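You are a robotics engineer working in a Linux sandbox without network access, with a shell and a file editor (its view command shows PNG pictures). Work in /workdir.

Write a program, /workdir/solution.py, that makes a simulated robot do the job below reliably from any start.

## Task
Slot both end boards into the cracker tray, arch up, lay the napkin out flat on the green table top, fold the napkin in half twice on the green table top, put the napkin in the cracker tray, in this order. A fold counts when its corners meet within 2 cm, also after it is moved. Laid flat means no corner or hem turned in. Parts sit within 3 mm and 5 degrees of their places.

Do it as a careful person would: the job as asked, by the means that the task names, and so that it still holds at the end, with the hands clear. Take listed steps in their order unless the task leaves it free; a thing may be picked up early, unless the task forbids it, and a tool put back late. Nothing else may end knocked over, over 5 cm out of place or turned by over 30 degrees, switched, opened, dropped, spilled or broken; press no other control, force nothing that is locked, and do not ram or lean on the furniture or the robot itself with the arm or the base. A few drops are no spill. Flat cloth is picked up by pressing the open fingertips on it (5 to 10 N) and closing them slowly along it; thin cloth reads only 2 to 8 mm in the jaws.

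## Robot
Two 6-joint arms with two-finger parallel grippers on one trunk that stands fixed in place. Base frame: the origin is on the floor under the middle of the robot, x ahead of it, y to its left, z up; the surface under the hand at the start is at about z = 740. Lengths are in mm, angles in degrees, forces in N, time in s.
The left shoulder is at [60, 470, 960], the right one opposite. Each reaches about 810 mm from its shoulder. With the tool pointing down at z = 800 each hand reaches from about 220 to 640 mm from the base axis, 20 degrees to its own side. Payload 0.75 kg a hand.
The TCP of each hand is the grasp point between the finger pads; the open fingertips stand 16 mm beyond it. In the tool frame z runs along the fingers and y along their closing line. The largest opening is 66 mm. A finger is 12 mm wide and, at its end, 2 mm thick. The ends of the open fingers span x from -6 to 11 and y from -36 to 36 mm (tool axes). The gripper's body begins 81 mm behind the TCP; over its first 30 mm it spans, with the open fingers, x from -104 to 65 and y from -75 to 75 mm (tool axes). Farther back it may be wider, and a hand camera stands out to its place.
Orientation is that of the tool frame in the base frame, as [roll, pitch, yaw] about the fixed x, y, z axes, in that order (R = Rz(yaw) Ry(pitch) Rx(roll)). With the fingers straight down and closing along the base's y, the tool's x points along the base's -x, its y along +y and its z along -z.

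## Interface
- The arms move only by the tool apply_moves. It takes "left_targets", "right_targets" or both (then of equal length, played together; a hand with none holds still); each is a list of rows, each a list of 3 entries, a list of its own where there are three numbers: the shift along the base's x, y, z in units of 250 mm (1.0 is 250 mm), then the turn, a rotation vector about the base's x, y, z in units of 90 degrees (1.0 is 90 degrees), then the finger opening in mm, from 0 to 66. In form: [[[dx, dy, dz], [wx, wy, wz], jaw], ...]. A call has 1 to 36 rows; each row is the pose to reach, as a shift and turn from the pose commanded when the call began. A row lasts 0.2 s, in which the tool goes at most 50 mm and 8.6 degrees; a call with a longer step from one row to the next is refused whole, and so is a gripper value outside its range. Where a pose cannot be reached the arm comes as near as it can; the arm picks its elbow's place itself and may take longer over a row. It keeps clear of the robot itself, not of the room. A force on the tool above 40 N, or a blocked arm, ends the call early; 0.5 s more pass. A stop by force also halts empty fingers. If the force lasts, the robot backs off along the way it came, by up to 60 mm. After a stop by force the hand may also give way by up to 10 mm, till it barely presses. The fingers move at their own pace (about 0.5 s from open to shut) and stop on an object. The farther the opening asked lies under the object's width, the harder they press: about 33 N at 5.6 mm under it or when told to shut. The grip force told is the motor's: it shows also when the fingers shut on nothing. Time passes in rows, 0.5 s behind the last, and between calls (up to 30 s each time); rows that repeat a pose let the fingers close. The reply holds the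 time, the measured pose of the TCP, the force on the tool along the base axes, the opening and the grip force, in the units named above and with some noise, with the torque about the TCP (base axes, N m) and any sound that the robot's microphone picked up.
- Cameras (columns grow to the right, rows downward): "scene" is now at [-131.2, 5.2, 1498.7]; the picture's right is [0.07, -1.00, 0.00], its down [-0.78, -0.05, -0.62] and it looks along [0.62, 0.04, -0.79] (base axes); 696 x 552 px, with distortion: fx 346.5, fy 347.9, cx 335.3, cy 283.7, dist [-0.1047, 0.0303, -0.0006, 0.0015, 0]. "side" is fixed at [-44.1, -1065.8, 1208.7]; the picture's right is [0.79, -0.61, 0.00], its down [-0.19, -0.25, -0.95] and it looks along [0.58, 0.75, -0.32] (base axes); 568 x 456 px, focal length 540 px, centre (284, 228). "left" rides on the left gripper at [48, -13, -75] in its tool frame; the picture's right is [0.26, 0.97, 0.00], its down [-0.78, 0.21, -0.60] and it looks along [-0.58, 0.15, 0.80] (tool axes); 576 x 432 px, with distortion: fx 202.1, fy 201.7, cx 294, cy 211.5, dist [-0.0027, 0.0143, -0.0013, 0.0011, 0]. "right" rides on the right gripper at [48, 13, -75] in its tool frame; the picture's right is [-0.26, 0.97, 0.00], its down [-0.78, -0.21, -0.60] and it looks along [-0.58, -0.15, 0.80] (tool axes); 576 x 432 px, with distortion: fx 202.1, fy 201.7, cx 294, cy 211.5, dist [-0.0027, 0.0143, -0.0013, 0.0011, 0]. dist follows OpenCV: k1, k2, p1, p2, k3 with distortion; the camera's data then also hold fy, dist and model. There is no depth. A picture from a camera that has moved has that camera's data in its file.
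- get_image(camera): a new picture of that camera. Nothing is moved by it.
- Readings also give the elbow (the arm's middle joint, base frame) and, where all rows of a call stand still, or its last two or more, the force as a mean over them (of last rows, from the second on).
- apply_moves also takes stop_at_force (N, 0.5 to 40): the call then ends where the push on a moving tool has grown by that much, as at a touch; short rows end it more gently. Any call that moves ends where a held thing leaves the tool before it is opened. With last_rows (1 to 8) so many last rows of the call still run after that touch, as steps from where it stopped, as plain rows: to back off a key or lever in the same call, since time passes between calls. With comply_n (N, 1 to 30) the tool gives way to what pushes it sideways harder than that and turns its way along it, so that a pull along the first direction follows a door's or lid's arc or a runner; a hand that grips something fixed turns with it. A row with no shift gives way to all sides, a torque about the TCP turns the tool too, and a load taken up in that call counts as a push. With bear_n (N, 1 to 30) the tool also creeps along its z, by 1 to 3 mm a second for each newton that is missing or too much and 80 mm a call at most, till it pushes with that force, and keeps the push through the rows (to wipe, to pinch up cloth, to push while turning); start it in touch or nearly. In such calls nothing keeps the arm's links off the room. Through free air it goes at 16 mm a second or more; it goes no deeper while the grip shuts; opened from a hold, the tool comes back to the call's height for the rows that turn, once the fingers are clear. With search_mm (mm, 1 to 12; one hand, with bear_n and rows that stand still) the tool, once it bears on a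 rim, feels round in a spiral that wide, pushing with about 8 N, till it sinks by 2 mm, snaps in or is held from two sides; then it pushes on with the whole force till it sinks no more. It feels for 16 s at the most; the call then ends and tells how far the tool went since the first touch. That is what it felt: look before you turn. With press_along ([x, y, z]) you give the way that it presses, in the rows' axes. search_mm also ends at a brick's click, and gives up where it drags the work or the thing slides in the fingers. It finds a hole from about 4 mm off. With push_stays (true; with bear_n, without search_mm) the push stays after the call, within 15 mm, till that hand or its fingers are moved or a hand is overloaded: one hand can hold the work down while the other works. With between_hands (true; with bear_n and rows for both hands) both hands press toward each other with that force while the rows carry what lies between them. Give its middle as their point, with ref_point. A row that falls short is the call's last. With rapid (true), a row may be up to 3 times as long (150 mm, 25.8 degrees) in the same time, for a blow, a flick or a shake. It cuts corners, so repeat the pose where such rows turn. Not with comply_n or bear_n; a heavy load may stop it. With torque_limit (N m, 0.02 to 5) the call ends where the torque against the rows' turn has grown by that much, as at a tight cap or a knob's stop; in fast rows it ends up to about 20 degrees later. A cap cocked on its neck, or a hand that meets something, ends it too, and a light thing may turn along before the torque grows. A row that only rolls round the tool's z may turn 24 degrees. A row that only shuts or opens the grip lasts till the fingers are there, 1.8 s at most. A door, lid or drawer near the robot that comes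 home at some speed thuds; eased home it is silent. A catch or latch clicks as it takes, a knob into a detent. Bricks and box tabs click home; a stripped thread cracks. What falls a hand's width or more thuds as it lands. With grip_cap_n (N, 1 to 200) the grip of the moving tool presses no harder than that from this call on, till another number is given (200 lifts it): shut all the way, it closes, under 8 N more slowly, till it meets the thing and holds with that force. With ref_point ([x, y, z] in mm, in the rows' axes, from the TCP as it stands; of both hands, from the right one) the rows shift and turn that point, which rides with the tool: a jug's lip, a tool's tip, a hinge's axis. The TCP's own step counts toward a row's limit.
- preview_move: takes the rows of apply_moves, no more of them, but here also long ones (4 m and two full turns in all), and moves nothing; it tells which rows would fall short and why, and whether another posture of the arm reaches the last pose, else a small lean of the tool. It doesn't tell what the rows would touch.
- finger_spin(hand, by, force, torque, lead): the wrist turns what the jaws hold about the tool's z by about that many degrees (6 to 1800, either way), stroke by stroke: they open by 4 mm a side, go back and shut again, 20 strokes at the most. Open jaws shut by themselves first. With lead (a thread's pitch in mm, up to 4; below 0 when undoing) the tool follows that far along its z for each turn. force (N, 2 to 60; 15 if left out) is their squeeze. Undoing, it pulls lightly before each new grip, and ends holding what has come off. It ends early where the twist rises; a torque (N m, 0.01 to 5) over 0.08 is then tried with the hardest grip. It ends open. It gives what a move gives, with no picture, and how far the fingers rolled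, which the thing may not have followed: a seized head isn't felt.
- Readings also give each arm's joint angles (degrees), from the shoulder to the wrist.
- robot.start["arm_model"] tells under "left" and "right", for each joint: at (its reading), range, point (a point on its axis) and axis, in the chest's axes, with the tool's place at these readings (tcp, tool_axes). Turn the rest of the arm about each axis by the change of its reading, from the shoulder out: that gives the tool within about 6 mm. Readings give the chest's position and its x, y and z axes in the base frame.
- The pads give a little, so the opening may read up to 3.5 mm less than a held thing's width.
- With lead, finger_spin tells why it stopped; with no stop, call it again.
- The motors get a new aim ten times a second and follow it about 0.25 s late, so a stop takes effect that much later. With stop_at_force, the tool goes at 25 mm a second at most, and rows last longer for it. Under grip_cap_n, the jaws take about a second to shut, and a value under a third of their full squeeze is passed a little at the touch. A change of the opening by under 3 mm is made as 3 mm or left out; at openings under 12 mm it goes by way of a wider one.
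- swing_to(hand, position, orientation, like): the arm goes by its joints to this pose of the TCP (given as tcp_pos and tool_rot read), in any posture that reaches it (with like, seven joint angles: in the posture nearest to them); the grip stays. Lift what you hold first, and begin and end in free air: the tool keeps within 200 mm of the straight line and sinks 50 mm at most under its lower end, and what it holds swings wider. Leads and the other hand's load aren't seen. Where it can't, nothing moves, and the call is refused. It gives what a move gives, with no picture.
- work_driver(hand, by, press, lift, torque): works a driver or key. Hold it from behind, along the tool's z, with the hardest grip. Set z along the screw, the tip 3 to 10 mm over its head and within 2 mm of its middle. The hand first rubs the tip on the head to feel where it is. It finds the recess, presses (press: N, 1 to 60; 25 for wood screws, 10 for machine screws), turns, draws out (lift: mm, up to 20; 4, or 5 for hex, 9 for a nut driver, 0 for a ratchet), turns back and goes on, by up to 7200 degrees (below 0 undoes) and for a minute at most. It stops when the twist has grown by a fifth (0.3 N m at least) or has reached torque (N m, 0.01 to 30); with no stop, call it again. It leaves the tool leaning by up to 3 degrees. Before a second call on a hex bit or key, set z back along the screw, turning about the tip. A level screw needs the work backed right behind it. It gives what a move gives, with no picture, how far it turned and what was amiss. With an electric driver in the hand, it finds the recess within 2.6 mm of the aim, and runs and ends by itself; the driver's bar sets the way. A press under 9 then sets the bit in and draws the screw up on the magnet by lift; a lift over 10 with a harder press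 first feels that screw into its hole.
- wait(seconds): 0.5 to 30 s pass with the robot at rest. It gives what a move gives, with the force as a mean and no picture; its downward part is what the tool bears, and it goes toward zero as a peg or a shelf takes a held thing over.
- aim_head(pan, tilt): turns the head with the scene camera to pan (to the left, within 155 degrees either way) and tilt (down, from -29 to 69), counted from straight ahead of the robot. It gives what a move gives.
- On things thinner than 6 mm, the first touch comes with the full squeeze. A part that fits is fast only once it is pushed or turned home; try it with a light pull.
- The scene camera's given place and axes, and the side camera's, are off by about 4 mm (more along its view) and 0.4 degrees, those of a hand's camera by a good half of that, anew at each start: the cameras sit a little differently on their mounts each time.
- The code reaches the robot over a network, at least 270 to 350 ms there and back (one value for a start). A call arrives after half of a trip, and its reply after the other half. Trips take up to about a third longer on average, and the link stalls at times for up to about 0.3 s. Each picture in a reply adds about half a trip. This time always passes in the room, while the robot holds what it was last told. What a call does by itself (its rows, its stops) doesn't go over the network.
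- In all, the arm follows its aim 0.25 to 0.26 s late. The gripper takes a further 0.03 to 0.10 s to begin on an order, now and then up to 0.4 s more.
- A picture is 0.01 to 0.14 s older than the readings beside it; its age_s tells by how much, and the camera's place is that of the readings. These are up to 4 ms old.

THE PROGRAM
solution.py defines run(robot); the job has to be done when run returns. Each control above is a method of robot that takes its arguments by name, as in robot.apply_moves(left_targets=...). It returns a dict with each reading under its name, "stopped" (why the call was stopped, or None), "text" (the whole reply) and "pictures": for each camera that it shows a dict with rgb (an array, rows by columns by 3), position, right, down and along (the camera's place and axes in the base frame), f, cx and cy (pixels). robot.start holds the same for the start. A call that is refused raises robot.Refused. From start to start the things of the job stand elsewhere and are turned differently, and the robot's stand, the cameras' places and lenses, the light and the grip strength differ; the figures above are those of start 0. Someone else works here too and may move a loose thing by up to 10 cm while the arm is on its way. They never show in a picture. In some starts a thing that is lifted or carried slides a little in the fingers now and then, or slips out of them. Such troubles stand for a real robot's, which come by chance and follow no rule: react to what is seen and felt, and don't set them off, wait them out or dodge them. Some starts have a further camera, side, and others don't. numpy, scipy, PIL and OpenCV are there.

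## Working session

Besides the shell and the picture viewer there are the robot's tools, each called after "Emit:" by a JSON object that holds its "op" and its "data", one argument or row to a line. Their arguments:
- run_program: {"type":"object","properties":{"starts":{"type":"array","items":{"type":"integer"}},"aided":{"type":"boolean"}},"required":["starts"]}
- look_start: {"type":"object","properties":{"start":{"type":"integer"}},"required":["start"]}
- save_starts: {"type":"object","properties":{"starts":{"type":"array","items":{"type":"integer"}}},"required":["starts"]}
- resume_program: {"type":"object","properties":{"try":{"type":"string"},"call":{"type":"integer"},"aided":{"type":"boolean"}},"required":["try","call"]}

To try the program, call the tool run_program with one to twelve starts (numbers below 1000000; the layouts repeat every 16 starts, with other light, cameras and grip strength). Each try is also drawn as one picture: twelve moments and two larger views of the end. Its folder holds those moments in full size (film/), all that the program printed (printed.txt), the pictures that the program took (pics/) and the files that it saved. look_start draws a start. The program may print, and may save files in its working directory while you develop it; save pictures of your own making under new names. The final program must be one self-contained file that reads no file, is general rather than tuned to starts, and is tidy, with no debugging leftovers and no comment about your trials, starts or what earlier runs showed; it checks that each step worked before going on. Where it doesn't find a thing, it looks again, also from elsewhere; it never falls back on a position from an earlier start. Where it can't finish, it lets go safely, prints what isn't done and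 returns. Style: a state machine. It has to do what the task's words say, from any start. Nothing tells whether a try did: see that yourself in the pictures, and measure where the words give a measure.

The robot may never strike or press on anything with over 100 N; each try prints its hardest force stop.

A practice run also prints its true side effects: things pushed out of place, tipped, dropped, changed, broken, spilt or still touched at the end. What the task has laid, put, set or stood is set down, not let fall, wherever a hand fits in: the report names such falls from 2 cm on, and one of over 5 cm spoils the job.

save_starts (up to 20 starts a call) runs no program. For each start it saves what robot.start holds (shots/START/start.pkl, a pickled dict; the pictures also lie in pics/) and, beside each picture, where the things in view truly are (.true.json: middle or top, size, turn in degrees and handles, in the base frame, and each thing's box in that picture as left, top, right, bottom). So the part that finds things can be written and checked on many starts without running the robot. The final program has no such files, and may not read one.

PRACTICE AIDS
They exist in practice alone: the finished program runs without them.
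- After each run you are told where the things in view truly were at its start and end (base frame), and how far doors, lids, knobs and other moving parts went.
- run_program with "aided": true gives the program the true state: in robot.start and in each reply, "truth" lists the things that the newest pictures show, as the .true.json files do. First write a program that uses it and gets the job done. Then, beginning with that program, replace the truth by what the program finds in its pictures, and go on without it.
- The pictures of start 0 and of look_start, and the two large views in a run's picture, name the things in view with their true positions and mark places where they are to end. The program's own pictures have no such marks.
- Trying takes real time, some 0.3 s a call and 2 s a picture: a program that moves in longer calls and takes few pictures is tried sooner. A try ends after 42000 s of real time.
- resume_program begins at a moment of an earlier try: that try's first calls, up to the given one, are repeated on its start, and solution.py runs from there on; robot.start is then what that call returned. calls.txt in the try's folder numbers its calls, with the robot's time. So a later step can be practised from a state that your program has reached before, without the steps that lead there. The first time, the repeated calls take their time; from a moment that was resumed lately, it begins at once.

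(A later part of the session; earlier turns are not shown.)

```bash
cd /workdir; cat src/i_hands.py src/j_job.py
```

```text
# ---------------------------------------------------------------- handling cloth

PINCH_FORCE, THINNEST_CLOTH, THICKEST_CLOTH, HEM_DIP = 12.0, 1.0, 16.0, 5.0


def holds_cloth(arm):
    return arm.jaw == 0 and THINNEST_CLOTH < arm.gap <= THICKEST_CLOTH


class Hands:
    """What the fingers do with cloth."""

    def __init__(self, rig):
        self.rig = rig

    def approach(self, poses, jaw):
        self.rig.travel({arm: shifted(T, UP * 45) for arm, T in poses.items()}, jaw=jaw, height=860)
        self.rig.move({arm: shifted(T, UP * (arm.floor + 12)) for arm, T in poses.items()}, speed=120)
        self.rig.move({arm: shifted(T, UP * (arm.floor + 3)) for arm, T in poses.items()}, speed=50)

    def feel_floor(self, arms):
        """Notes the height at which the fingertips read when they bear on the table."""
        for arm in arms:
            edge = apply(arm.pose, box([-1.0, 9.4], [0.0], [TIP]))[:, 2].min() - TABLE_Z - 0.5
            arm.floor = float(np.clip(edge, -7.0, arm.floor + 4.0))

    def bear(self, rows, force):
        """Bears on the table through rows of (pose, opening) for each arm."""
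        return self.rig.play({arm: [(arm.joints(T), jaw) for T, jaw in steps] for arm, steps in rows.items()},
                             bear_n=force, press_along=DOWN)

    @staticmethod
    def righted(arm, angle):
        """The arm's pose, tipped by as much of this angle as a row and the arm's reach allow."""
        poses = (tipped(arm.pose, part * np.clip(angle, -7, 7)) for part in (1.0, 0.7, 0.4))
        return next((T for T in poses if arm.slack(T) > 0), arm.pose)

    def pinch(self, arms, gap, force):
        """Bears on the cloth with both open fingertips alike and shuts them; returns the arms that hold nothing."""
        self.bear({arm: [(arm.pose, gap)] * 3 for arm in arms}, force)
        level = {arm: self.righted(arm, -1.3 * tilt_of(arm.pose)) for arm in arms}
        self.bear({arm: [(T, gap)] * 3 + [(T, 0.0)] for arm, T in level.items()}, force)
        if any(arm.gap > THICKEST_CLOTH for arm in arms):
            self.bear({arm: [(arm.pose, 0.0)] for arm in arms}, force)
        self.feel_floor(arms)
        return [arm for arm in arms if not holds_cloth(arm)]

    def take(self, poses, lip=None):
        """Pinches the cloth with these poses, one maybe on the lip to this side, and lifts it a little.

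        A hand that misses tries once more. Returns the poses in which the fingertips came down.
        """
        self.approach(poses, PINCH_GAP)
        if lip is not None:
            arm = max(poses, key=lambda arm: tip_of(poses[arm]) @ lip)
            self.tread_hem(arm, poses[arm], lip)
        landed = {arm: arm.pose for arm in poses}
        empty = self.pinch(poses, PINCH_GAP, PINCH_FORCE)
        if empty:
            self.bear({arm: [(arm.pose, PINCH_GAP + 8)] for arm in empty}, 6)
            empty = self.pinch(empty, PINCH_GAP + 8, PINCH_FORCE + 4)
        if empty:
            self.unpinch(poses)
            raise Setback("the fingers did not get hold of the napkin")
        self.follow({arm: [shifted(arm.pose, UP * 18)] for arm in poses}, speed=80)
        return landed

    def hem_miss(self, arm, outward, level):
        """The shift and the turn that would bring the fingertips onto the lip of the hem that the hand's camera shows."""
        hem = find_hem(self.rig.look(arm), np.r_[touch_of(arm.pose)[:2], level], outward)
        if hem is None:
            raise Setback("the hem is not to be seen from the hand")
        return (hem[0] - LIP_INSET) * outward, wrap(bearing(outward) + hem[1] - tool_yaw(arm.pose), 180)

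    def tread_hem(self, arm, T, outward):
        """Sets both fingertips, which hover near this pose, down just inside a hem."""
        level = TABLE_Z + arm.floor
        for attempt in range(5):
            shift, slant = self.hem_miss(arm, outward, level)
            if attempt and np.linalg.norm(shift) < 1.5 and abs(slant) < 4:
                return
            aside = (touch_of(T) - touch_of(arm.pose)) - outward * ((touch_of(T) - touch_of(arm.pose)) @ outward)
            point = np.r_[(touch_of(arm.pose) + shift + aside)[:2], level]
            T = about_tips(T, UP * np.clip(wrap(tool_yaw(arm.pose) + slant - tool_yaw(T)), -8, 8))
            T = shifted(T, point - touch_of(T))
            if attempt:
                self.rig.move({arm: shifted(arm.pose, UP * 10)}, speed=50)
            self.rig.move({arm: [shifted(T, UP * height) for height in (10, 3)]}, speed=40, hold=1)
            self.bear({arm: [(arm.pose, arm.jaw)] * 4}, 5)
            self.feel_floor([arm])
            level = touch_of(arm.pose)[2]
        raise Setback("the fingertips did not get onto the hem")

    def follow(self, paths, first=0, last=None, **options):
        """Moves along a stretch of planned paths with the cloth in the fingers."""
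        reply = self.rig.move({arm: path[first:last] for arm, path in paths.items()}, **options)
        if not all(map(holds_cloth, paths)):
            raise Setback("the napkin slipped from the fingers")
        if reply["stopped"] or any(apart(arm.pose, path[first:last][-1])[0] > 40 for arm, path in paths.items()):
            raise Setback("the hands fell short with the napkin")

    def lay_fold(self, paths, travel):
        """Lifts cloth by its fold line, lets it come to rest, lays it down and lets go."""
        self.follow(paths, 0, -4, speed=130, hold=3)
        self.follow(paths, -4, None, speed=110)
        self.release(paths, 14 * travel)

    def lay_out(self, paths, travel):
        """Lays down cloth that hangs from near its leading end, and draws that straight with the leading fingertips."""
        self.follow(paths, 0, -6, speed=130, hold=3)
        self.follow(paths, -6, -3, speed=110)
        self.follow(paths, -3, -1, speed=60)
        self.bear({arm: [(arm.pose, 0.0)] * 2 for arm in paths}, 4)
        rows = {}
        for arm, (*_, down, end) in paths.items():
            first = self.righted(arm, -HEM_DIP * np.sign(down[:3, 1] @ travel) - tilt_of(arm.pose))
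            end = shifted(end, UP * (tip_of(first) - tip_of(end))[2])
            last = next((T for T in [tipped(end, tilt_of(first) - tilt_of(end))] if arm.slack(T) > 0), end)
            rows[arm] = [(first, 0.0)] + [(blend(first, last, part), DRAW_GAP) for part in (0, 0.25, 0.5, 0.75, 1, 1)]
        self.bear(rows, 4)
        self.rise(paths)

    def stretch(self, moving, holding):
        """Draws one hand away from the other until the cloth between them is taut."""
        pair = Pair({arm: arm.pose for arm in (moving, holding)})
        outward = pair.outward(moving)
        if pair.span < WHOLE_SPAN - 20:
            self.rig.move({moving: [shifted(moving.pose, outward * step) for step in (-8, 3)]}, speed=50, hold=1)
            self.rig.move({moving: shifted(moving.pose, outward * (WHOLE_SPAN - pair.span))}, speed=25, stop_at_force=5)
        if not (holds_cloth(moving) and holds_cloth(holding)):
            raise Setback("the napkin slipped from the fingers")

    def rise(self, arms, sweep=(0.0, 0.0, 0.0)):
        self.rig.move({arm: [arm.nearest(shifted(arm.pose, sweep + UP * height)) for height in (6, 70)] for arm in arms}, speed=110)

    def release(self, arms, sweep=(0.0, 0.0, 0.0)):
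        """Opens the fingers a little and draws them off the cloth."""
        self.rig.grip(arms, 16.0)
        self.rise(arms, sweep)

    def unpinch(self, arms):
        """Opens the fingers on the table, so that they smooth out what they had drawn up, and lifts them."""
        self.bear({arm: [(arm.pose, 0.0)] * 2 + [(arm.pose, PINCH_GAP)] for arm in arms}, 5)
        self.rise(arms)

    def draw(self, strokes):
        """Sets the fingertips on the cloth and slides it along the table: for each arm a first pose and a shift."""
        self.approach({arm: first for arm, (first, _) in strokes.items()}, STROKE_GAP)
        self.bear({arm: [(arm.pose, STROKE_GAP)] * 2 for arm in strokes}, 4)
        self.rig.move({arm: shifted(arm.pose, shift) for arm, (_, shift) in strokes.items()},
                      speed=100, hold=1, bear_n=4, press_along=DOWN)
        self.rise(strokes)


# ---------------------------------------------------------------- the job

class Job:
    """The state machine: each state is a method that returns the name of the next."""

    def __init__(self, robot):
        self.rig = Rig(robot)
        self.arms = self.left, self.right = self.rig.left, self.rig.right
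        self.joiner, self.hands = Joiner(self.rig, self.right), Hands(self.rig)
        self.tray, self.seated, self.racked = None, [], [-1, 1]
        self.table, self.cloth, self.home, self.goal = None, None, None, None
        self.leading, self.pulled, self.open_sides = np.zeros(3), [], []
        self.slot, self.rack_moved, self.setbacks = None, pose(), {}

    def run(self):
        state = "orient"
        while state != "done":
            try:
                state = getattr(self, state)()
            except Setback as setback:
                print(f"{state}: {setback}")
                self.setbacks[state] = self.setbacks.get(state, 0) + 1
                if self.setbacks[state] > 4:
                    break

    def park(self, *arms):
        """Takes the hands up and aside, out of the scene camera's view of the table."""
        goals = {arm: tool_pose([270, 480 if arm is self.left else -520, 1080], 180) for arm in arms}
        goals = {arm: T for arm, T in goals.items() if apart(arm.pose, T)[0] > 30}
        if goals:
            self.rig.travel(goals)

    def survey(self):
        """A picture of the table, with the tray's place brought up to date."""
        shot = self.rig.look()
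        if self.tray is not None:
            tray = tray_bodies(self.tray[0].frame.world, self.seated)
            if best_fit([shot], [tray], outline=(5, 3), edge=(2, 1.5))[1] > 0.55:
                self.tray = tray
                return shot
        T = find_tray(shot, self.seated)
        if T is None:
            raise Setback("the tray is not to be seen")
        self.tray = tray_bodies(T, self.seated)
        return shot

    def orient(self):
        """Finds the tray, and calibrates both arms and all cameras on it."""
        rig, left, right = self.rig, self.left, self.right
        self.park(left, right)
        rig.call("aim_head", pan=0.0, tilt=52.0)
        self.survey()
        tray = self.tray[0].frame.world
        middle, views = tray[:3, 3] + UP * 20, []
        for group in ([(right, middle + [-80, -40, 350], 180, 8), (left, [380, 330, 1000], 90, 52)],
                      [(right, middle + [-60, 230, 260], 90, 48)],
                      [(right, middle + [40, -120, 280], 90, 0), (left, [450, 150, 1000], 45, 50)],
                      [(right, middle + [-100, -200, 300], 230, 45), (left, [330, 20, 1000], 100, 45)]):
            rig.travel({arm: arm.nearest(viewing_pose(middle, np.array(eye), yaw, slant)) for arm, eye, yaw, slant in group})
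            for arm, *_ in group:
                shot = rig.look(arm, 15, 5)
                mount = measure_mount(shot, arm)
                if fit([shot], [Body(TRAY, Frame(tray))], outline=(40, 30, 20, 10, 5)).min() > 0.5:
                    views.append((arm, arm.q.copy(), shot, mount))
        self.park(left, right)
        self.tray = tray_bodies(calibrate(rig, rig.look(), views, tray), ())
        return "fetch_board"

    def fetch_board(self):
        """Takes the nearest board out of the rack."""
        self.park(self.right)
        shot = self.survey()
        rack = find_rack(shot, self.racked, self.tray)
        if rack is None:
            raise Setback("the rack is not to be seen")
        self.slot = self.free_slots(rack[0].frame.world)[0]
        rack = self.joiner.take(rack, *plan_fetch(self.right, rack, self.tray, self.slot), self.tray)
        table = Table(shot, self.tray[0].frame.world)
        move, T = plan_pull(self.right, rack, self.joiner.grip, self.tray, table, self.rack_moved)
        if not np.allclose(move, pose()):
            self.joiner.pull(T)
            self.rack_moved = self.rack_moved @ move
        self.racked = self.racked[1:]
        self.joiner.lift()
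        return "seat_board"

    def free_slots(self, rack):
        """The empty slots, the one farther from the rack first."""
        tray = self.tray[0].frame.world
        return sorted({-1, 1} - set(self.seated), key=lambda side: -apart(tray @ slot_pose(side), rack)[0])

    def seat_board(self):
        """Slots the board in the hand into the tray."""
        if self.setbacks.get("seat_board"):
            self.survey()
        ways = ways_to_seat(self.right, self.right.pose, self.joiner.grip, self.tray, self.slot)
        if not ways:
            raise Setback("the slot is out of reach")
        tray = self.joiner.seat(self.tray, ways[0][1], self.seated)
        self.seated.append(self.slot)
        self.tray = tray_bodies(tray[0].frame.world, self.seated)
        return "fetch_board" if self.racked else "spread"

    def view_napkin(self):
        self.park(*self.arms)
        self.table = Table(self.survey(), self.tray[0].frame.world)
        if self.table.cloth is None:
            raise Setback("the napkin is not to be seen")
        self.cloth = Cloth(self.table)
        return self.table, self.cloth

    def spread(self):
        """Looks at the napkin and decides how to get it flat."""
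        table, cloth = self.view_napkin()
        self.home, self.open_sides = free_middle(table), []
        if cloth.flaws(table.near) < 1 + 0.15 * len(self.pulled):
            return "fold"
        if cloth.nearly_open and len(self.pulled) < 3:
            return "smooth"
        self.goal = self.home
        return "drag" if np.linalg.norm(cloth.middle - self.home) > 130 else "hang"

    def drag(self):
        """Slides the napkin over the table by its foremost part, which also loosens a heap."""
        strokes = plan_drag(self.table, self.cloth, self.arms, self.goal)
        if strokes is None:
            raise Setback("the napkin is out of reach")
        self.hands.draw(strokes)
        self.leading = np.zeros(3)
        return "spread"

    def hang(self):
        """Lifts the napkin by the ends of its most hem-like edge, stretches it and lays it out."""
        margin = CORNER_INSET + 5 * self.setbacks.get("hang", 0) % 15
        plan = plan_hang(self.table, self.cloth, self.arms, self.home, self.leading, margin)
        if plan is None:
            self.goal = self.home + [0, 220, 0]
            return "drag"
        poses, way = plan
        self.hands.take(poses)
        paths = plan_lift(self.table, self.pair(), self.home)
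        if paths is None:
            raise Setback("the napkin cannot be lifted")
        self.hands.follow(paths, speed=130, hold=2)
        self.hands.stretch(self.left, self.right)
        lay, paths = plan_opening(self.table, self.pair(), self.home, way)
        self.hands.lay_out(paths, lay.travel)
        self.leading, self.pulled = lay.travel, []
        return "spread"

    def smooth(self):
        """Pulls the hem straight that needs it most, with the fingertips on its two corners."""
        plan = plan_smoothing(self.table, self.cloth, self.arms, self.pulled)
        if plan is None:
            return "hang"
        self.hands.draw(plan[0])
        self.pulled.append(plan[1])
        return "spread"

    def set_down(self):
        """Lays what the hands still hold of the napkin on the free middle of the table."""
        holding = [arm for arm in self.arms if holds_cloth(arm)]
        if holding and max(arm.tip[2] for arm in holding) > TABLE_Z + 70:
            self.park(*(arm for arm in self.arms if arm not in holding))
            middle, paths = np.mean([arm.tip for arm in holding], axis=0), None
            for reach in (1.0, 0.5, 0.0):
                first, last = self.home + [90 * reach, 0, middle[2] - TABLE_Z], self.home + [-110 * reach, 0, 10]
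                paths = paths or self.table.carry({arm: arm.pose for arm in holding}, [
                    {arm: (arm.tip + first + part * (last - first) - middle, tool_yaw(arm.pose), DOWN) for arm in holding}
                    for part in (0.0, 0.5, 1.0)])
            self.rig.move(paths or {arm: arm.nearest(shifted(arm.pose, UP * (TABLE_Z + 70 - middle[2]))) for arm in holding},
                          speed=110)
        low = [arm for arm in self.arms if arm in holding or arm.tip[2] < TABLE_Z + 30]
        if low:
            self.hands.release(low)
        return "spread"

    def pair(self):
        return Pair({arm: arm.pose for arm in self.arms})

    def fold(self):
        """Pinches the napkin's middle line at both ends, lifts it and lays the doubled cloth down."""
        open_side = self.open_sides[0] if self.open_sides else None
        poses, lay, paths = plan_fold(self.table, self.arms, self.cloth.corners, open_side)
        if open_side is None:
            upper = rot_z(Pair(poses).line - lay.line) @ -lay.travel
            self.hands.take({arm: shifted(T, upper * (LIP + UPPER_GAIN) / 2) for arm, T in poses.items()})
        else:
            across = heading(Pair(poses).line)
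            landed = self.hands.take(poses, across * np.sign(across @ open_side))
            paths = lay_paths(self.table, Pair(landed, ease=0.0), lay, lay.fold_course()) or paths
        self.hands.lay_fold(paths, lay.travel)
        self.open_sides = [rot_z(lay.line - Pair(poses).line) @ side for side in self.open_sides] + [-lay.travel]
        return "check_fold"

    def check_fold(self):
        self.view_napkin()
        return "fold" if len(self.open_sides) < 2 else "stow"

    def stow(self):
        """Carries the folded napkin by the corner where its four corners lie, and lays it in the tray."""
        cloth = self.cloth
        k = np.argmax(cloth.corners @ sum(self.open_sides))
        T, lay, paths = plan_stowing(self.table, self.right, cloth.corners[k],
                                     unit(cloth.corners[k - 2] - cloth.corners[k]), self.tray[0].frame.world)
        self.hands.take({self.right: T})
        self.hands.lay_out(paths, lay.travel)
        return "inspect"

    def inspect(self):
        self.park(*self.arms)
        self.survey()
        return "done"


def run(robot):
    Job(robot).run()
```

```bash
cd /workdir; cat src/g_cloth.py; cat dev/trace.py dev/harness.py
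```

```text
# ---------------------------------------------------------------- the napkin as the scene camera shows it

SIDE, CHECK_PERIOD = 340.0, 29.8


class Cloth:
    """The napkin's outline on the table, the four straight sides that fit it best, and the run of its checks."""

    def __init__(self, table):
        self.chart = table.chart
        self.outline = self.find_outline(table)
        mask = np.zeros(table.cloth.shape, np.uint8)
        mask = cv2.fillPoly(mask, [np.round(self.chart.cells(self.outline)[:, ::-1] * 16).astype(np.int32)], 1, shift=4) > 0
        self.points = self.chart.place(np.argwhere(mask))
        self.share = cv2.contourArea(self.outline[:, :2].astype(np.float32)) / SIDE ** 2
        self.middle = self.points.mean(axis=0)
        self.depth = self.chart.cell * (depth_in(mask) - np.where(mask, 1, 0))
        self.hull = np.sort(spatial.ConvexHull(self.outline[:, :2]).vertices)
        self.grain = self.find_grain(table.yellow, mask)
        self.corners, self.ragged = self.fit_sides()
        self.lengths = np.linalg.norm(np.roll(self.corners, -1, axis=0) - self.corners, axis=1)
        self.blunt = spatial.distance.cdist(self.corners, self.outline).min(axis=1)
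        self.peaks = self.outline[(self.outline @ (self.corners - np.roll(self.corners, 2, axis=0)).T).argmax(axis=0)]
        self.skew = np.linalg.norm(self.corners[0] - self.corners[2]) - np.linalg.norm(self.corners[1] - self.corners[3])

    def find_outline(self, table):
        """Points round the cloth, counter-clockwise, where the picture's red falls off most steeply."""
        contour = max(cv2.findContours(table.cloth.astype(np.uint8), cv2.RETR_LIST, cv2.CHAIN_APPROX_NONE)[0], key=len)
        contour = contour[:, 0, ::-1].copy()
        rough = self.chart.place(contour if cv2.contourArea(contour, oriented=True) > 0 else contour[::-1])
        rough = ndimage.gaussian_filter1d(rough, 1.0, axis=0, mode="wrap")
        outward = np.cross(ndimage.gaussian_filter1d(rough, 2.0, axis=0, order=1, mode="wrap"), UP)
        outward /= np.linalg.norm(outward, axis=1, keepdims=True) + 1e-9
        steps = np.arange(-8.0, 4.1)
        red = self.chart.value(table.red, (rough[:, None] + steps[:, None] * outward[:, None]).reshape(-1, 3))
        fall = np.maximum(-np.diff(red.reshape(len(rough), -1), axis=1), 0) ** 2 + 1e-5
        fall = ndimage.gaussian_filter1d(fall, 1.0, axis=0, mode="wrap")
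        return rough + outward * (fall @ (steps[1:] - 0.5) / fall.sum(axis=1))[:, None]

    def find_grain(self, yellow, mask):
        """Per cell a complex number: its angle is four times the checks' bearing, its size (to 1) how plain they are."""
        window = ndimage.find_objects(mask.astype(np.uint8))[0]
        inside, x, y = grown(mask, -1)[window], self.chart.x[window], self.chart.y[window]

        def mean(image):
            return cv2.GaussianBlur((image * inside).astype(np.float32), (0, 0), 17 / self.chart.cell)

        weight = mean(1.0) + 1e-3
        signal, grain = yellow[window] - mean(yellow[window]) / weight, np.zeros(mask.shape, complex)
        for angle in range(0, 180, 10):
            phase = 2 * math.pi / CHECK_PERIOD * (x * heading(angle)[0] + y * heading(angle)[1])
            power = mean(signal * np.cos(phase)) ** 2 + mean(signal * np.sin(phase)) ** 2
            grain[window] += power * np.exp(4j * math.radians(angle))
        grain[window] /= weight * mean(signal ** 2) + 1e-6
        return grain

    def fit_sides(self):
        """Corners (counter-clockwise from near right), and how far the outline strays from the side after each."""
        yaw = wrap(cv2.minAreaRect(self.outline[self.hull, :2].astype(np.float32))[2], 90)
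        normals = np.array([heading(yaw - 90 + 90 * k) for k in range(4)])
        behind = (self.outline @ normals.T).max(axis=0) - self.outline @ normals.T
        lines, ragged = [], []
        for k, normal in enumerate(normals):
            along = np.cross(UP, normal)
            points = self.outline[behind.argmin(axis=1) == k]
            if len(points) < 8:
                points = self.outline[np.argsort(behind[:, k])[:8]]
            u, v = points @ along, points @ normal
            slope, level = 0.0, np.percentile(v, 70)
            for scale in (12, 6, 3, 2):
                slope, level = np.polyfit(u, v, 1, w=1 / (1 + ((v - slope * u - level) / scale) ** 2))
            slope = np.clip(slope, -0.6, 0.6)
            lines.append(np.r_[(normal - slope * along)[:2], level])
            ragged.append(np.percentile(np.abs(v - slope * u - level), 97))
        lines = np.array(lines)
        corners = [np.linalg.solve(lines[[k - 1, k], :2], lines[[k - 1, k], 2]) for k in range(4)]
        return np.c_[corners, np.full(4, TABLE_Z)], np.array(ragged)

    @property
    def nearly_open(self):
        return self.share > 0.8 and self.lengths.min() > 260 and self.blunt.max() < 45

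    def flaws(self, front):
        """How far the napkin is from lying flat and square behind this front line; under 1 it does."""
        return max((SIDE - self.lengths.min()) / 8, self.blunt.max() / 10, self.ragged.max() / 8, abs(self.skew) / 14,
                   (1 - self.share) / 0.03, (front + 8 - self.outline[:, 0].min()) / 4)

    def tips(self):
        """Indices of the outline's points at which its convex hull turns."""
        kept = self.hull
        while len(kept) > 3:
            before, here, after = (self.outline[np.roll(kept, step)] for step in (1, 0, -1))
            areas = np.cross(here - before, after - here)[:, 2]
            if np.min(areas / np.linalg.norm(after - before, axis=1)) > 6:
                break
            kept = np.delete(kept, np.argmin(areas / np.linalg.norm(after - before, axis=1)))
        return kept

    def edges(self, leading):
        """(cost, start, end) of stretches of the outline, counter-clockwise; the more like a whole hem, the cheaper."""
        found = []
        for i, j in itertools.permutations(self.tips(), 2):
            a, b = self.outline[i], self.outline[j]
            length, along = np.linalg.norm(b - a), unit(b - a)
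            outward = np.cross(along, UP)
            off = (np.roll(self.outline, -i, axis=0)[:(j - i) % len(self.outline) + 1] - a) @ outward
            if not 140 < length < 420 or off.max() > 50:
                continue
            strip = a + np.linspace(0.1, 0.9, 12)[:, None] * (b - a) - 16 * outward
            turned = (self.grain * np.exp(-4j * math.radians(bearing(along)))).real
            beyond = np.mean(np.abs((self.points[::7] - (a + b) / 2) @ along) > length / 2 + 10)
            found.append((abs(length - SIDE) / (20 if self.nearly_open else 45) + np.mean(np.maximum(off, -0.6 * off)) / 5 + 6 * beyond
                          + 2.5 * (1 - min(self.chart.value(turned, strip).mean(), 1)) + 2 * max(outward @ leading, 0), a, b))
        return sorted(found, key=lambda edge: edge[0])

    def spot(self, target, along, gap, margin):
        """The point nearest the target at which both open fingertips stand this far inside the outline."""
        steps = np.arange(-90, 91, 2.0)
        points = (target + np.stack(np.meshgrid(steps, steps, [0.0]), axis=-1)).reshape(-1, 3)
        depth = [self.chart.value(self.depth, points + part * gap / 2 * heading(along)) for part in (-1, 0, 1)]
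        points = points[np.min(depth, axis=0) >= margin]
        return points[np.linalg.norm(points - target, axis=1).argmin()] if len(points) else None


def find_hem(shot, point, outward):
    """How far beyond a point on the cloth's level its edge lies, and by what angle that is turned; or None."""
    u, v = np.meshgrid(np.arange(-44, 45, 2.0), np.arange(-24, 24.1, 0.5), indexing="ij")
    along = np.cross(UP, outward)
    pixels = shot.pixels((point + u[..., None] * along + v[..., None] * outward).reshape(-1, 3)).reshape(*u.shape, 2)
    cloth = np.clip((shot.sample(shot.red, pixels) - 0.04) / 0.09, 0, 1)
    seen = shot.clear(pixels) & (shot.sample(shot.light, pixels) > 0.2)
    step = ndimage.correlate1d(cloth, np.array([1, 1, 1, 0, -1, -1, -1]) / 3, axis=1)
    step = np.where(ndimage.minimum_filter1d(seen, 7, axis=1), step, 0)
    rows = np.flatnonzero(step.max(axis=1) > 0.5)
    if len(rows) < 8:
        return None
    u, v = u[rows, 0], v[0, step[rows].argmax(axis=1)]
    slope, level = 0.0, np.median(v)
    for scale in (3.0, 1.5, 1.0):
        slope, level = np.polyfit(u, v, 1, w=1 / (1 + ((v - slope * u - level) / scale) ** 2))
    return level, -math.degrees(math.atan(slope))


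def find_checks(shot, point, along):
    """How far from a point, in this direction, the nearest line between two stripes lies, and by what angle it is turned."""
    u, v = np.meshgrid(np.arange(-46, 46.1), np.arange(-46, 46.1), indexing="ij")
    points = point + u[..., None] * along + v[..., None] * np.cross(UP, along)
    pixels = shot.pixels(points.reshape(-1, 3)).reshape(*u.shape, 2)
    seen = grown(shot.clear(pixels) & (shot.sample(shot.red, pixels) > 0.1) & (shot.sample(shot.light, pixels) > 0.3), -2)
    if seen.sum() < 900:
        return None
    u, v, yellow, fits = u[seen], v[seen], shot.sample(shot.yellow, pixels)[seen], []
    for slant in np.arange(-14, 14.1):
        phases = 2 * math.pi / CHECK_PERIOD * rot_z(-slant)[:2, :2] @ [u, v]
        weights, miss = np.linalg.lstsq(np.c_[np.cos(phases.T), np.sin(phases.T), np.ones(len(u))], yellow, rcond=None)[:2]
        fits.append((miss[0] / len(u) / yellow.var(), slant, math.degrees(math.atan2(weights[2], weights[0]))))
    miss, slant, phase = min(fits)
    return (wrap(phase + 90, 180) / 360 * CHECK_PERIOD, slant) if miss < 0.6 else None
def safe(f,*a,**k):
    try: f(*a,**k)
    except Exception as e: note('HOOK FAILED',repr(e))
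def wrapm(owner,name,after=None,before=None):
    f=getattr(owner,name) if not isinstance(owner,dict) else owner[name]
    def g(*a,**k):
        if before: safe(before,*a,**k)
        try: r=f(*a,**k)
        except Setback as e:
            note('SETBACK in',name,e); raise
        if after: safe(after,r,*a,**k)
        return r
    if isinstance(owner,dict): owner[name]=g
    else: setattr(owner,name,g)
def tb():
    return [(t['name'][:5],t['centre'],t['yaw'],t['tilt']) for n in ('cracker tray','end board') for t in R.thing(n)]
def keepjob(J):
    d=dict(head=J.rig.head_error,arms={a.name:(a.offsets,a.mount,a.side,a.jaw) for a in (J.left,J.right)},floor=(J.left.floor,J.right.floor),
      tray=None if J.tray is None else J.tray[0].frame.world,extra=None if J.tray is None else J.tray[0].frame.world,grip=J.joiner.grip,
      vars={k:v for k,v in vars(J).items() if k not in('rig','arms','left','right','joiner','hands','tray','table','cloth','plan')})
    try: pickle.dump(d,open('state_%d.pkl'%(len(R.log)-1),'wb'))
    except Exception as e: note('keep failed',e)
    R.save()
def restorejob(J,path):
    d=pickle.load(open(path,'rb')); restore(J.rig,path); vars(J).update(d.get('vars',{}))
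    J.tray=tray_bodies(d['extra'],J.seated); J.joiner.grip=d.get('grip'); J.left.floor,J.right.floor=d.get('floor',(0,0))
def trace_states():
    for n in STATES:
        wrapm(Job,n,before=lambda J,n=n:(note('=====',n),keepjob(J)))
STATES=[n for n in ('orient','fetch_board','seat_board','spread','drag','hang','set_down','smooth','fold','check_fold','stow','inspect','finish') if hasattr(Job,n)]
def watch_after(r,J,shots,free,others=()):
    held=[b for b in free if b.frame.parent is shots[0].hand]
    D=inverse(J.drift)@J.arm.pose
    note('watch',(r*100).round().tolist(),'drift',D[:3,3]-J.arm.pose[:3,3],turn_vector(J.drift[:3,:3].T))
    note('   fit',[(b.frame.world[:3,3].round(1).tolist(),round(yaw_of(b.frame.world),1)) for b in free],[b.frame.play.change for b in held],'true',tb())
wrapm(Joiner,'measure',watch_after)
wrapm(Joiner,'go',lambda r,J,path,**k:note('go err',(inverse(J.drift)@J.arm.pose)[:3,3]-path[-1][:3,3],turn_vector((inverse(J.drift)@J.arm.pose)[:3,:3]@path[-1][:3,:3].T),'F',J.arm.force,'gap',J.arm.gap))
wrapm(Joiner,'take',lambda r,J,*a:note('took gap',J.arm.gap,'F',J.arm.force,J.grip[:3,3],tb()))
wrapm(Joiner,'pull',lambda r,J,*a:note('pulled',tb()))
wrapm(Joiner,'lift',lambda r,J,*a:note('lifted',J.arm.gap,tb()))
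wrapm(Joiner,'seat',lambda r,J,*a:note('seated',tb()))
wrapm(globals(),'plan_pull',lambda r,*a:note('plan pull',r[0][1,3],yaw_of(r[0])))
wrapm(globals(),'calibrate',lambda r,rig,sc,views,t:note('calib',len(views),r[:3,3],yaw_of(r),rig.left.offsets,rig.right.offsets,tb()))
trace_states()
def nap():
    n=R.thing('napkin')
    return (n[0]['own_corners'],'top',n[0]['top_z'],'open',n[0]['lies_open']) if n else ('unseen',)
def naps():
    n=R.thing('napkin')
    if not n: return 'unseen'
    C=np.array(n[0]['own_corners']); D=spatial.distance.pdist(C)
    return ' '.join('(%d,%d,%d)'%(c[0],c[1],c[2]-740) for c in C)+' top %d open %.2f d %s'%(n[0]['top_z']-740,n[0]['lies_open'],np.sort(D).round().astype(int))
def st(arms): return ' '.join('%s tip %s F %s gap %.1f fl %.1f'%(a.name[0],a.tip.round(),a.force.round(),a.gap,a.floor) for a in arms)
def view_after(r,J):
    c=J.cloth; note('VIEW',naps()); note('   cloth',c.corners[:,:2].round().astype(int).tolist(),'len',c.lengths.round(),'blunt',c.blunt.round(),'rag',c.ragged.round(),'area %.2f skew %.0f flaws %.1f'%(c.share,c.skew,c.flaws(J.table.near)))
wrapm(Job,'view_napkin',view_after)
wrapm(Hands,'pinch',lambda r,H,poses,*a:note('pinch',st(poses),naps()))
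wrapm(Hands,'follow',lambda r,H,paths,*a,**k:note('follow',st(paths),naps()))
wrapm(Hands,'release',lambda r,H,arms,*a,**k:note('released',naps()))
wrapm(Hands,'draw',lambda r,H,paths,*a,**k:note('drawn',naps()))
wrapm(Hands,'unpinch',lambda r,H,arms,*a,**k:note('unpinched',naps()))
wrapm(Hands,'stretch',lambda r,H,a,b:(note('stretched',st([a,b]),'span %.0f'%np.linalg.norm(a.tip-b.tip)),H.rig.look()))
def posenote(poses): return ' '.join('%s %s yaw %.0f lean %.0f%s'%(a.name[0],tip_of(T)[:2].round(),tool_yaw(T),math.degrees(math.acos(min(-T[2,2],1))),' askew'*bool(askew(T))) for a,T in poses.items())
wrapm(Hands,'take',before=lambda H,poses,*a,**k:note('take',posenote(poses)))
wrapm(Hands,'draw',before=lambda H,S:note('stroke',*['%s by %s'%(posenote({a:T}),d[:2].round()) for a,(T,d) in S.items()]))
def laynote(lay): return 'end %s line %d travel %s run %d'%(lay.end[:2],lay.line,lay.travel[:2],lay.run)
wrapm(globals(),'plan_opening',lambda r,t,p,h,way:note('lay',laynote(r[0]),'FLIP' if r[0].way!=way else '',posenote({a:P[-1] for a,P in r[1].items()})))
wrapm(globals(),'plan_fold',lambda r,*a:note('lay',laynote(r[1])))
wrapm(Cloth,'edges',lambda r,*a:note('edges',[(round(float(c),1),a[:2].astype(int).tolist(),b[:2].astype(int).tolist()) for c,a,b in r[:3]]))
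wrapm(Job,'inspect',lambda r,J:note('END',naps(),tb()))


# ================= dev harness (not part of the final program)
import pickle, time, traceback, os, sys
np.set_printoptions(precision=1, suppress=True, linewidth=200)
def _strip(r):
    r = dict(r)
    if r.get("pictures"): r["pictures"] = {k: {a: b for a, b in p.items() if a != "rgb"} for k, p in r["pictures"].items()}
    return r
class Recorder:
    def __init__(s, robot):
        s._r, s.start, s.Refused = robot, robot.start, robot.Refused
        s.log = [("start", {}, _strip(robot.start), 0)]; s.truth = robot.start.get("truth"); s.t0 = time.time(); s.time = robot.start.get("time", 0)
        s.out = open("dev.txt", "w")
    def __getattr__(s, name):
        def f(**k):
            t = time.time()
            try: r = getattr(s._r, name)(**k)
            except s.Refused as e:
                s.log.append((name, k, {"refused": str(e)}, time.time() - t)); s.note("REFUSED", name, str(e)[:300]); raise
            s.log.append((name, k, _strip(r), time.time() - t))
            if r.get("truth"): s.truth = r["truth"]
            s.time = r.get("time", s.time)
            if r.get("stopped"): s.note("  stopped:", str(r["stopped"])[:200])
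            for l in r.get("text", "").split("\n"):
                if "reach" in l or "sound" in l or "heard" in l: s.note("  text:", l[:200])
            return r
        return f
    def thing(s, name): return [t for t in s.truth or [] if t["name"] == name and "centre" in t]
    def note(s, *a):
        print("[%d t%.0f r%.0f]" % (len(s.log) - 1, s.time, time.time() - s.t0), *a, file=s.out); s.out.flush()
    def save(s): pickle.dump(s.log, open("log.pkl", "wb"))
R = None
def note(*a): R.note(*a)
def keep(rig, extra=None):
    pickle.dump(dict(head=rig.head_error, extra=extra, arms={a.name: (a.offsets, a.mount, a.side, a.jaw) for a in (rig.left, rig.right)}), open("state_%d.pkl" % (len(R.log) - 1), "wb"))
    R.note("kept state")
def restore(rig, path):
    d = pickle.load(open(path, "rb")); rig.head_error = d["head"]; rig.head_doubt=(1.0,0.12)
    for a in (rig.left, rig.right): a.offsets, a.mount, a.side, a.jaw = d["arms"][a.name]
    return d["extra"]
def run(robot):
    global R
    R = Recorder(robot)
    try: experiment(R)
    except Exception:
        R.note(traceback.format_exc()); print(traceback.format_exc()[-150:])
    finally:
        R.save(); print("calls", len(R.log) - 1, "sim %.0f real %.0f" % (R.time, time.time() - R.t0))
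```

```bash
cd /workdir; cat dev/dry.py dev/dummy.py dev/v.py dev/hc.py dev/mv.py build.sh dev/e17.py; cat shots/0/pics/000_scene.true.json | head -c 3000
```

```text
# dry run of the built solution.py on a dummy robot: dry.py picture...
from dummy import *
os.makedirs('/tmp/dry',exist_ok=True); os.chdir('/tmp/dry')
st=pickle.load(open('/workdir/shots/9/start.pkl','rb'))
fs=sys.argv[1:] or ['008_start9/pics/068']
G={}; exec(compile(open('/workdir/solution.py').read(),'solution.py','exec'),G)
G['Job'].orient=lambda J:(J.survey(),'spread')[1]
hems=iter([(7,2),(10,1),(10,0)]*19); G['find_hem']=lambda *a:next(hems); G['find_checks']=lambda *a:(0.5,1)
D=Dummy(st,None); pics=[picture('/workdir/runs/'+f+'_scene.png') for f in fs]; D.pic=pics[0]
view=G['Job'].view_napkin
def nxt(J):
    if pics: D.pic=pics.pop(0)
    return view(J)
G['Job'].view_napkin=nxt
G['run'](D)
t=open('dev.txt').read(); print(len(t.split('\n')),'lines;',[l[:150] for l in t.split('\n') if 'HOOK' in l or 'SETBACK' in l or 'Error' in l][:4])
from v import *
import time
class Dummy:
    """follows commands exactly (with the sag model undone roughly); shows one picture"""
    class Refused(Exception): pass
    def __init__(s,start,pic):
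        s.pic=pic; s.T={h:rd(start,h) for h in('left','right')}; s.gap={'left':66,'right':66}; s.t=0; s.start=s.reply(); s.rows=0
        s.C={h:forward(h,command_for(joints_for(h,T),np.zeros(6))) for h,T in s.T.items()}
    def reply(s):
        r={'stopped':None,'text':'','time':s.t}
        for h,T in s.T.items():
            q=joints_for(h,T); r[h+'_tcp_pos']=T[:3,3]; r[h+'_tool_rot']=Rotation.from_matrix(T[:3,:3]).as_euler('xyz',degrees=True)
            r[h+'_finger_gap']=s.gap[h]; r[h+'_force']=[0,0,0]; r[h+'_joint angles']=np.insert(q*([-1,1,1,-1,1,-1] if h=='left' else 1),2,0)
        return r
    def get_image(s,camera): return {'pictures':{camera:s.pic}}
    def apply_moves(s,**k):
        for h in s.T:
            rows=k.get(h+'_targets')
            if not rows: continue
            P=np.array([[0,0,0]]+[r[0] for r in rows])*250; assert len(rows)<=36 and np.linalg.norm(np.diff(P,axis=0),axis=1).max()<=50.01,('step',np.linalg.norm(np.diff(P,axis=0),axis=1).round(),s.reply()[h+'_joint angles'].round(),s.T[h][:3,3].round())
            q=joints_for(h,s.T[h]); C0=s.C[h]; n=len(rows)
            for d,w,j in rows:
                C=pose(C0[:3,3]+np.array(d)*250,turn(np.array(w)*90)@C0[:3,:3]); c=joints_for(h,C)
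                if c is None: r=s.reply(); r['stopped']='short'; return r
                assert apart(C,s.C[h])[1]<8.61,'turn'
                for _ in range(3): q=q+np.clip(0,c-command_for(q,np.ones(6)),c-command_for(q,-np.ones(6)))
                s.C[h]=C; s.T[h]=forward(h,q); s.gap[h]=max(j,2)
        s.t+=n*.2+.8
        return s.reply()
def picture(f):
    p=json.load(open(f[:-4]+'.json')); p['rgb']=cv2.imread(f)[:,:,::-1].copy(); return p
from u import *
import re
for f in sorted(glob.glob('/workdir/src/[b-y]_*.py')): exec(compile(open(f).read(),f,'exec'))
def draw(shot,bodies,others=(),k=2,crop=None):
    im=cv2.resize(shot.rgb[:,:,::-1].astype(np.uint8),None,fx=k,fy=k,interpolation=cv2.INTER_CUBIC)
    for c in cv2.findContours(shot.hidden,cv2.RETR_LIST,cv2.CHAIN_APPROX_NONE)[0]: cv2.polylines(im,[c*k],True,(255,128,0),1)
    A=[]
    for b in bodies:
        e=Edges(shot,b,list(bodies)+list(others))
        if not len(e.at): continue
        e.seek_edge(1.5); A.append(e.at)
        for p,w,m in zip(e.at,e.weight/e.density,e.misses()):
            cv2.circle(im,tuple(np.round(((p+.5)*k-.5)*16).astype(int)),14,(255,255,0) if w>.3 and abs(m)<.8 else (0,0,255),-1,cv2.LINE_AA,4)
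    if crop and A:
        A=np.vstack(A); a=np.maximum((A.min(0)-crop)*k,0).astype(int); b=((A.max(0)+crop)*k).astype(int); im=im[a[1]:b[1],a[0]:b[0]]
    return im
class Fake:
    class Refused(Exception): pass
    def __init__(s,start): s.start=start
    def get_image(s,camera): return {'pictures':s.start['pictures']}
def start_rig(s): return Rig(Fake(pickle.load(open(f'/workdir/shots/{s}/start.pkl','rb'))))
def start_truth(s): return json.load(open(f'/workdir/shots/{s}/pics/000_scene.true.json'))['things']
def load_log(run):
    d=glob.glob(f'/workdir/runs/{run}*')[0] if not os.path.isdir(run) else run
    L=pickle.load(open(d+'/log.pkl','rb')); files=sorted(glob.glob(d+'/pics/*.png'))
    by={}
    for f in files: by.setdefault(os.path.basename(f)[:-4].split('_')[1],[]).append(f)
    for cam,fs in by.items():
        ents=[e[2]['pictures'][cam] for e in L if cam in (e[2].get('pictures') or {})]
        for p,f in zip(ents[::-1],fs[::-1]): p['rgb']=cv2.imread(f)[:,:,::-1].copy(); p['file']=f
    return L
class Replay:
    class Refused(Exception): pass
    def __init__(s,L,at=0):
        s.L=L; s.k=at
        s.start=[e[2] for e in L[:at+1] if 'left_tcp_pos' in e[2]][-1]; s.truth=L[at][2].get('truth')
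    def thing(s, name): return [t for t in s.truth or [] if t["name"] == name and "centre" in t]
    def __getattr__(s,name):
        def f(**k):
            s.k+=1; n,_,r,_=s.L[s.k]
            assert n==name,(s.k,n,name)
            if 'refused' in r: raise s.Refused(r['refused'])
            if r.get('truth'): s.truth=r['truth']
            return r
        return f
def restore(rig, path):
    d = pickle.load(open(path, "rb")); rig.head_error = d["head"]; rig.head_doubt=(1.0,0.12)
    for a in (rig.left, rig.right): a.offsets, a.mount, a.side, a.jaw = d["arms"][a.name]
    return d["extra"]
def shot_at(L,k,state=None,**kw):
    g=Rig(Replay(L,k-1))
    if state: restore(g,state)
    cam=L[k][1]['camera']
    return g,g.look(None if cam=='scene' else getattr(g,cam),**kw)
# hand-camera crops of a run: hc.py run_dir hand [n per row]
import cv2,numpy as np,glob,sys
fs=sorted(glob.glob('/workdir/runs/%s/pics/*_%s.png'%(sys.argv[1],sys.argv[2])))[1:]
n=int(sys.argv[3]) if len(sys.argv)>3 else 4
ims=[cv2.resize(cv2.imread(f)[60:290,150:440],None,fx=1.45,fy=1.45,interpolation=cv2.INTER_CUBIC) for f in fs]
ims+=[ims[0]*0]*(-len(ims)%n)
cv2.imwrite('/workdir/v/a.png',np.vstack([np.hstack(ims[k:k+n]) for k in range(0,len(ims),n)])); print(len(fs))
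# montage of the scene pictures taken while the napkin is handled: mv.py run starts [first call] [last call]
from v import *
def tiles(d,first=0,last=9999,W=int(os.environ.get("W",206))):
    L=load_log(d); txt=open(d+'/dev.txt').read().split('\n'); out=[]
    states=sorted((int(re.search(r'state_(\d+)',f)[1]),f) for f in glob.glob(d+'/state_*.pkl'))
    views=[int(l[1:l.index(' ')]) for l in txt if '] VIEW' in l]
    for k,e in enumerate(L):
        if e[0]!='get_image' or e[1]['camera']!='scene' or not views or k<max(views[0],first) or k>last or (k not in views and os.environ.get('NOAIR')): continue
        st=[f for n,f in states if n<=k][-1]
        g,sh=shot_at(L,k,st); ch=Chart((170,690),(-260,400),660/W)
        if k in views:
            im=sh.sample(sh.rgb,ch.pixels(sh,741))[:,:,::-1].astype(np.uint8).copy(); P=lambda p:tuple(int(v) for v in ch.cells(p)[::-1].round())
            nxt=min([v for v in views if v>k]+[9999])
            for l in txt:
                m=re.match(r'\[(\d+) .*\] take (.*)',l)
                if m and k<=int(m[1])<nxt:
                    for h,x,y,yaw in re.findall(r'([lr]) \[\s*(-?\d+)\.\s+(-?\d+)\.\] yaw (-?\d+)',m[2]):
                        p=np.array([float(x),float(y),740]); v=heading(float(yaw)+90)*23; cv2.line(im,P(p-v),P(p+v),(255,0,0) if h=='l' else (255,0,255),2)
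            n=[t for t in e[2].get('truth') or [] if t['name']=='napkin']
            im=im[::-1,::-1].copy(); H,Wd=im.shape[:2]
            for j,c in enumerate(n[0]['own_corners'] if n else []):
                a,b=P(sh.on_level(sh.pixels(np.array([c])),741)[0]); cv2.putText(im,str(j),(Wd-1-a-4,H-1-b+4),0,.4,(0,0,255) if c[2]<741.5 else (255,0,0),1,cv2.LINE_AA)
            lab='%s@%d %.2f'%(d.split('start')[1],k,n[0]['lies_open'] if n else 0)
        else: im=cv2.resize(sh.rgb[70:400,130:520,::-1].astype(np.uint8),(ch.x.shape[1],ch.x.shape[0]),interpolation=cv2.INTER_AREA); lab='@%d'%k
        im=np.clip(im*(135/sh.table_rgb[1]),0,255).astype(np.uint8); cv2.putText(im,lab,(2,11),0,.42,(0,0,0),1,cv2.LINE_AA); out.append(im)
    return out
if __name__=='__main__':
    rows=[tiles('/workdir/runs/%s_start%s'%(sys.argv[1],s),*map(int,sys.argv[3:5])) for s in sys.argv[2].split(',')]
    n=min(max(map(len,rows)),int(os.environ.get("N",9))); ims=[]
    for r in rows: ims+=r+[r[0]*0]*(-len(r)%n)
    cv2.imwrite('/workdir/v/a.png',grid(ims,n))
#!/bin/bash
# build.sh            -> final program;  build.sh dev/x.py ... -> with harness and experiment
cd /workdir
if [ $# -eq 0 ]; then cat src/[a-z]_*.py > solution.py; else cat src/[a-z]_*.py dev/harness.py "$@" > solution.py; fi
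python3 -m py_compile solution.py && rm -rf __pycache__; wc -l solution.py
wrapm(Hands,'lay_out',lambda r,H,paths,*a:note('laid out',naps()))
wrapm(Hands,'bear',lambda r,H,rows,f:note('  bear',f,*['%s tip %s tilt %.1f gap %.1f'%(a.name[0],a.tip.round(),tilt_of(a.pose),a.gap) for a in rows]))
def closeups(r,J):
    c=J.cloth; s=sum(J.open_sides); order=np.argsort(-(c.corners@s))
    P=sorted(c.corners[order[:2]],key=lambda p:-p[1]) if len(J.open_sides)==1 else [None,c.corners[order[0]]]
    goals={}
    for arm,p in zip(J.arms,P):
        if p is None: continue
        out=bearing(p-SHOULDER[arm.name]); p=p+0.3*(c.middle-p)
        goals[arm]=arm.nearest(viewing_pose(p,p+UP*190-heading(out)*40,out+180,10))
    J.rig.travel(goals,jaw=66)
    for arm in goals: J.rig.look(arm)
    J.park(*J.arms)
wrapm(Job,'check_fold',closeups)
def experiment(R):
    J=Job(R); J.orient(); state='spread'; hangs=0; seq=''
    for k in range(60):
        if state in('hang','smooth'):
            f=J.cloth.flaws(J.table.near)
            if f<1.3 or hangs>=3 and f<2.2: state='fold'; seq+='*'
            elif state=='smooth' and (f>4.5 or len(J.pulled)>1): state='hang'
        if state=='hang':
            hangs+=1
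            if hangs>5: break
        if state=='done' or sum(J.setbacks.values())>2 or state=='spread' and 'f' in seq: break
        seq+={'spread':'','check_fold':'','set_down':'!','smooth':'m','stow':'T'}.get(state,state[0])
        try: state=getattr(J,state)()
        except Setback as e:
            J.setbacks[state]=J.setbacks.get(state,0)+1; state='set_down'
    keepjob(J); print(seq,naps()[-60:])
{"time_s": 0.0, "things": [{"name": "cracker tray", "centre": [418.0, -350.0, 761.0], "size": [250.0, 256.0, 42.0], "yaw": -8.0, "tilt": 0, "foot_top_z": [740.0, 782.0], "box": [432, 254, 543, 357]}, {"name": "end board", "centre": [612.0, -293.0, 775.0], "size": [228.0, 10.0, 58.0], "yaw": -100.0, "tilt": 0, "foot_top_z": [746.0, 804.0], "box": [414, 232, 493, 259]}, {"name": "end board", "centre": [655.0, -301.0, 775.0], "size": [228.0, 10.0, 58.0], "yaw": -100.0, "tilt": 0, "foot_top_z": [746.0, 804.0], "box": [415, 222, 493, 246]}, {"name": "napkin", "centre": [425.0, 376.0, 759.0], "corners": [[569.0, 356.0, 748.0], [437.0, 501.0, 741.0], [322.0, 396.0, 768.0], [350.0, 308.0, 741.0]], "top_z": 803.0, "own_corners": [[376.0, 390.0, 740.0], [350.0, 308.0, 741.0], [526.0, 376.0, 741.0], [437.0, 501.0, 741.0]], "lies_open": 0.28, "box": [176, 248, 248, 321]}, {"name": "green table top", "top": [595.0, 40.0, 740.0], "size": [1180.0, 680.0], "yaw": -90.0}, {"name": "cracker tray", "top": [418.0, -350.0, 748.0], "size": [214.0, 214.0], "yaw": -8.0}, {"name": "pineapple pulp bundle", "centre": [365.0, -740.0, 763.0], "size": [58.0, 58.0, 36.0], "yaw": -90.0, "tilt": 0, "foot_top_z": [745.0, 781.0], "box": [618, 312, 647, 337]}, {"name": "small saucer", "centre": [365.0, -740.0, 748.0], "size": [110.0, 110.0, 16.0], "yaw": -90.0, "tilt": 0, "foot_top_z": [740.0, 756.0], "box":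 [608, 309, 652, 346]}, {"name": "juice glass", "centre": [345.0, -855.0, 765.0], "size": [54.0, 53.0, 50.0], "yaw": -90.0, "tilt": 0, "foot_top_z": [740.0, 790.0], "box": [662, 319, 698, 345]}, {"name": "wooden piston", "centre": [400.0, -635.0, 763.0], "size": [71.0, 71.0, 46.0], "yaw": -90.0, "tilt": 0, "foot_top_z": [740.0, 786.0], "box": [572, 303, 600, 327]}, {"name": "perforated sleeve", "centre": [535.0, -665.0, 775.0], "size": [80.0, 80.0, 70.0], "yaw": -90.0, "tilt": 0, "foot_top_z": [740.0, 810.0], "box": [564, 251, 606, 289]}, {"name": "juice pan", "centre": [519.0, -815.0, 753.0], "size": [130.0, 162.0, 26.0], "yaw": -90.0, "tilt": 0, "foot_top_z": [740.0, 766.0], "box": [604, 259, 655, 309]}, {"name": "press frame", "centre": [472.0, -1040.0, 858.0], "size": [222.0, 208.0, 236.0], "yaw": -90.0, "tilt": 0, "foot_top_z": [740.0, 976.0], "box": [655, 258, 700, 312]}]}
```

View /workdir/start0/pics/000_scene.png

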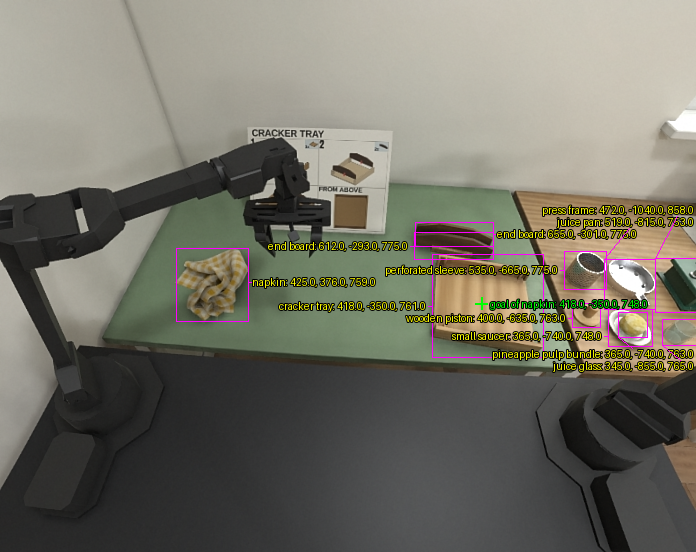

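```bash
cd /workdir; ls runs | tr '\n' ' ' | tail -c 1200; echo; ls runs/040_start0 runs/040_start0/pics; tail -20 runs/040_start0/dev.txt | cut -c1-220
```

```text
tart9 017_start1 017_start3 017_start4 017_start7 018_start16 018_start17 018_start18 018_start20 018_start21 018_start22 018_start24 018_start26 018_start28 018_start29 018_start30 018_start31 019_start9 020_start9 021_start9 022_start0 022_start1 022_start10 022_start12 022_start13 022_start15 022_start2 022_start3 022_start4 022_start6 022_start7 022_start8 023_start0 023_start1 023_start10 023_start15 023_start2 023_start3 023_start4 023_start6 023_start7 023_start8 024_start0 024_start1 024_start10 024_start13 024_start15 024_start2 024_start3 024_start4 024_start6 024_start7 024_start8 024_start9 025_start0 025_start10 025_start13 025_start15 025_start2 025_start3 025_start4 025_start5 025_start6 025_start7 025_start8 025_start9 026_start0 026_start10 026_start11 026_start13 026_start15 026_start2 026_start3 026_start4 026_start5 026_start7 026_start8 026_start9 027_start0 028_start0 029_start0 030_start0 031_start0 032_start0 033_start0 034_start0 035_start0 036_start0 037_start0 038_start0 039_start0 040_start0 041_start0 042_start0 043_start0 044_start0 045_start0 046_start0 047_start0 048_start0 049_start0 050_start0 051_start0 052_start0 053_start0 054_start0 055_start0 
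runs/040_start0:
calls.txt
dev.txt
film
film.png
log.pkl
pics
printed.txt
solution.py
state_1.pkl
state_11.pkl
state_13.pkl

runs/040_start0/pics:
081_scene.json
081_scene.png
082_scene.json
082_scene.png
097_scene.json
097_scene.png
105_right.json
105_right.png
109_right.json
109_right.png
111_right.json
111_right.png
         ~~~~~~~~~~^^^
  File "solution.py", line 2359, in experiment
    J.fold(); J.check_fold(); print('end',six(),naps()[:80]); keepjob(J)
    ~~~~~~^^
  File "solution.py", line 2164, in g
    try: r=f(*a,**k)
           ~^^^^^^^^
  File "solution.py", line 2082, in fold
    self.hands.lay_fold(paths, lay.travel)
    ~~~~~~~~~~~~~~~~~~~^^^^^^^^^^^^^^^^^^^
  File "solution.py", line 2356, in lay_fold
    H.follow(paths, 0, -4, speed=130, hold=3); print('air',naps()[:66],[a.gap for a in paths]); J.rig.look(); J.rig.look(J.right)
    ~~~~~~~~^^^^^^^^^^^^^^^^^^^^^^^^^^^^^^^^^
  File "solution.py", line 2164, in g
    try: r=f(*a,**k)
           ~^^^^^^^^
  File "solution.py", line 1833, in follow
    raise Setback("the napkin slipped from the fingers")
<run_path>.Setback: the napkin slipped from the fingers
```

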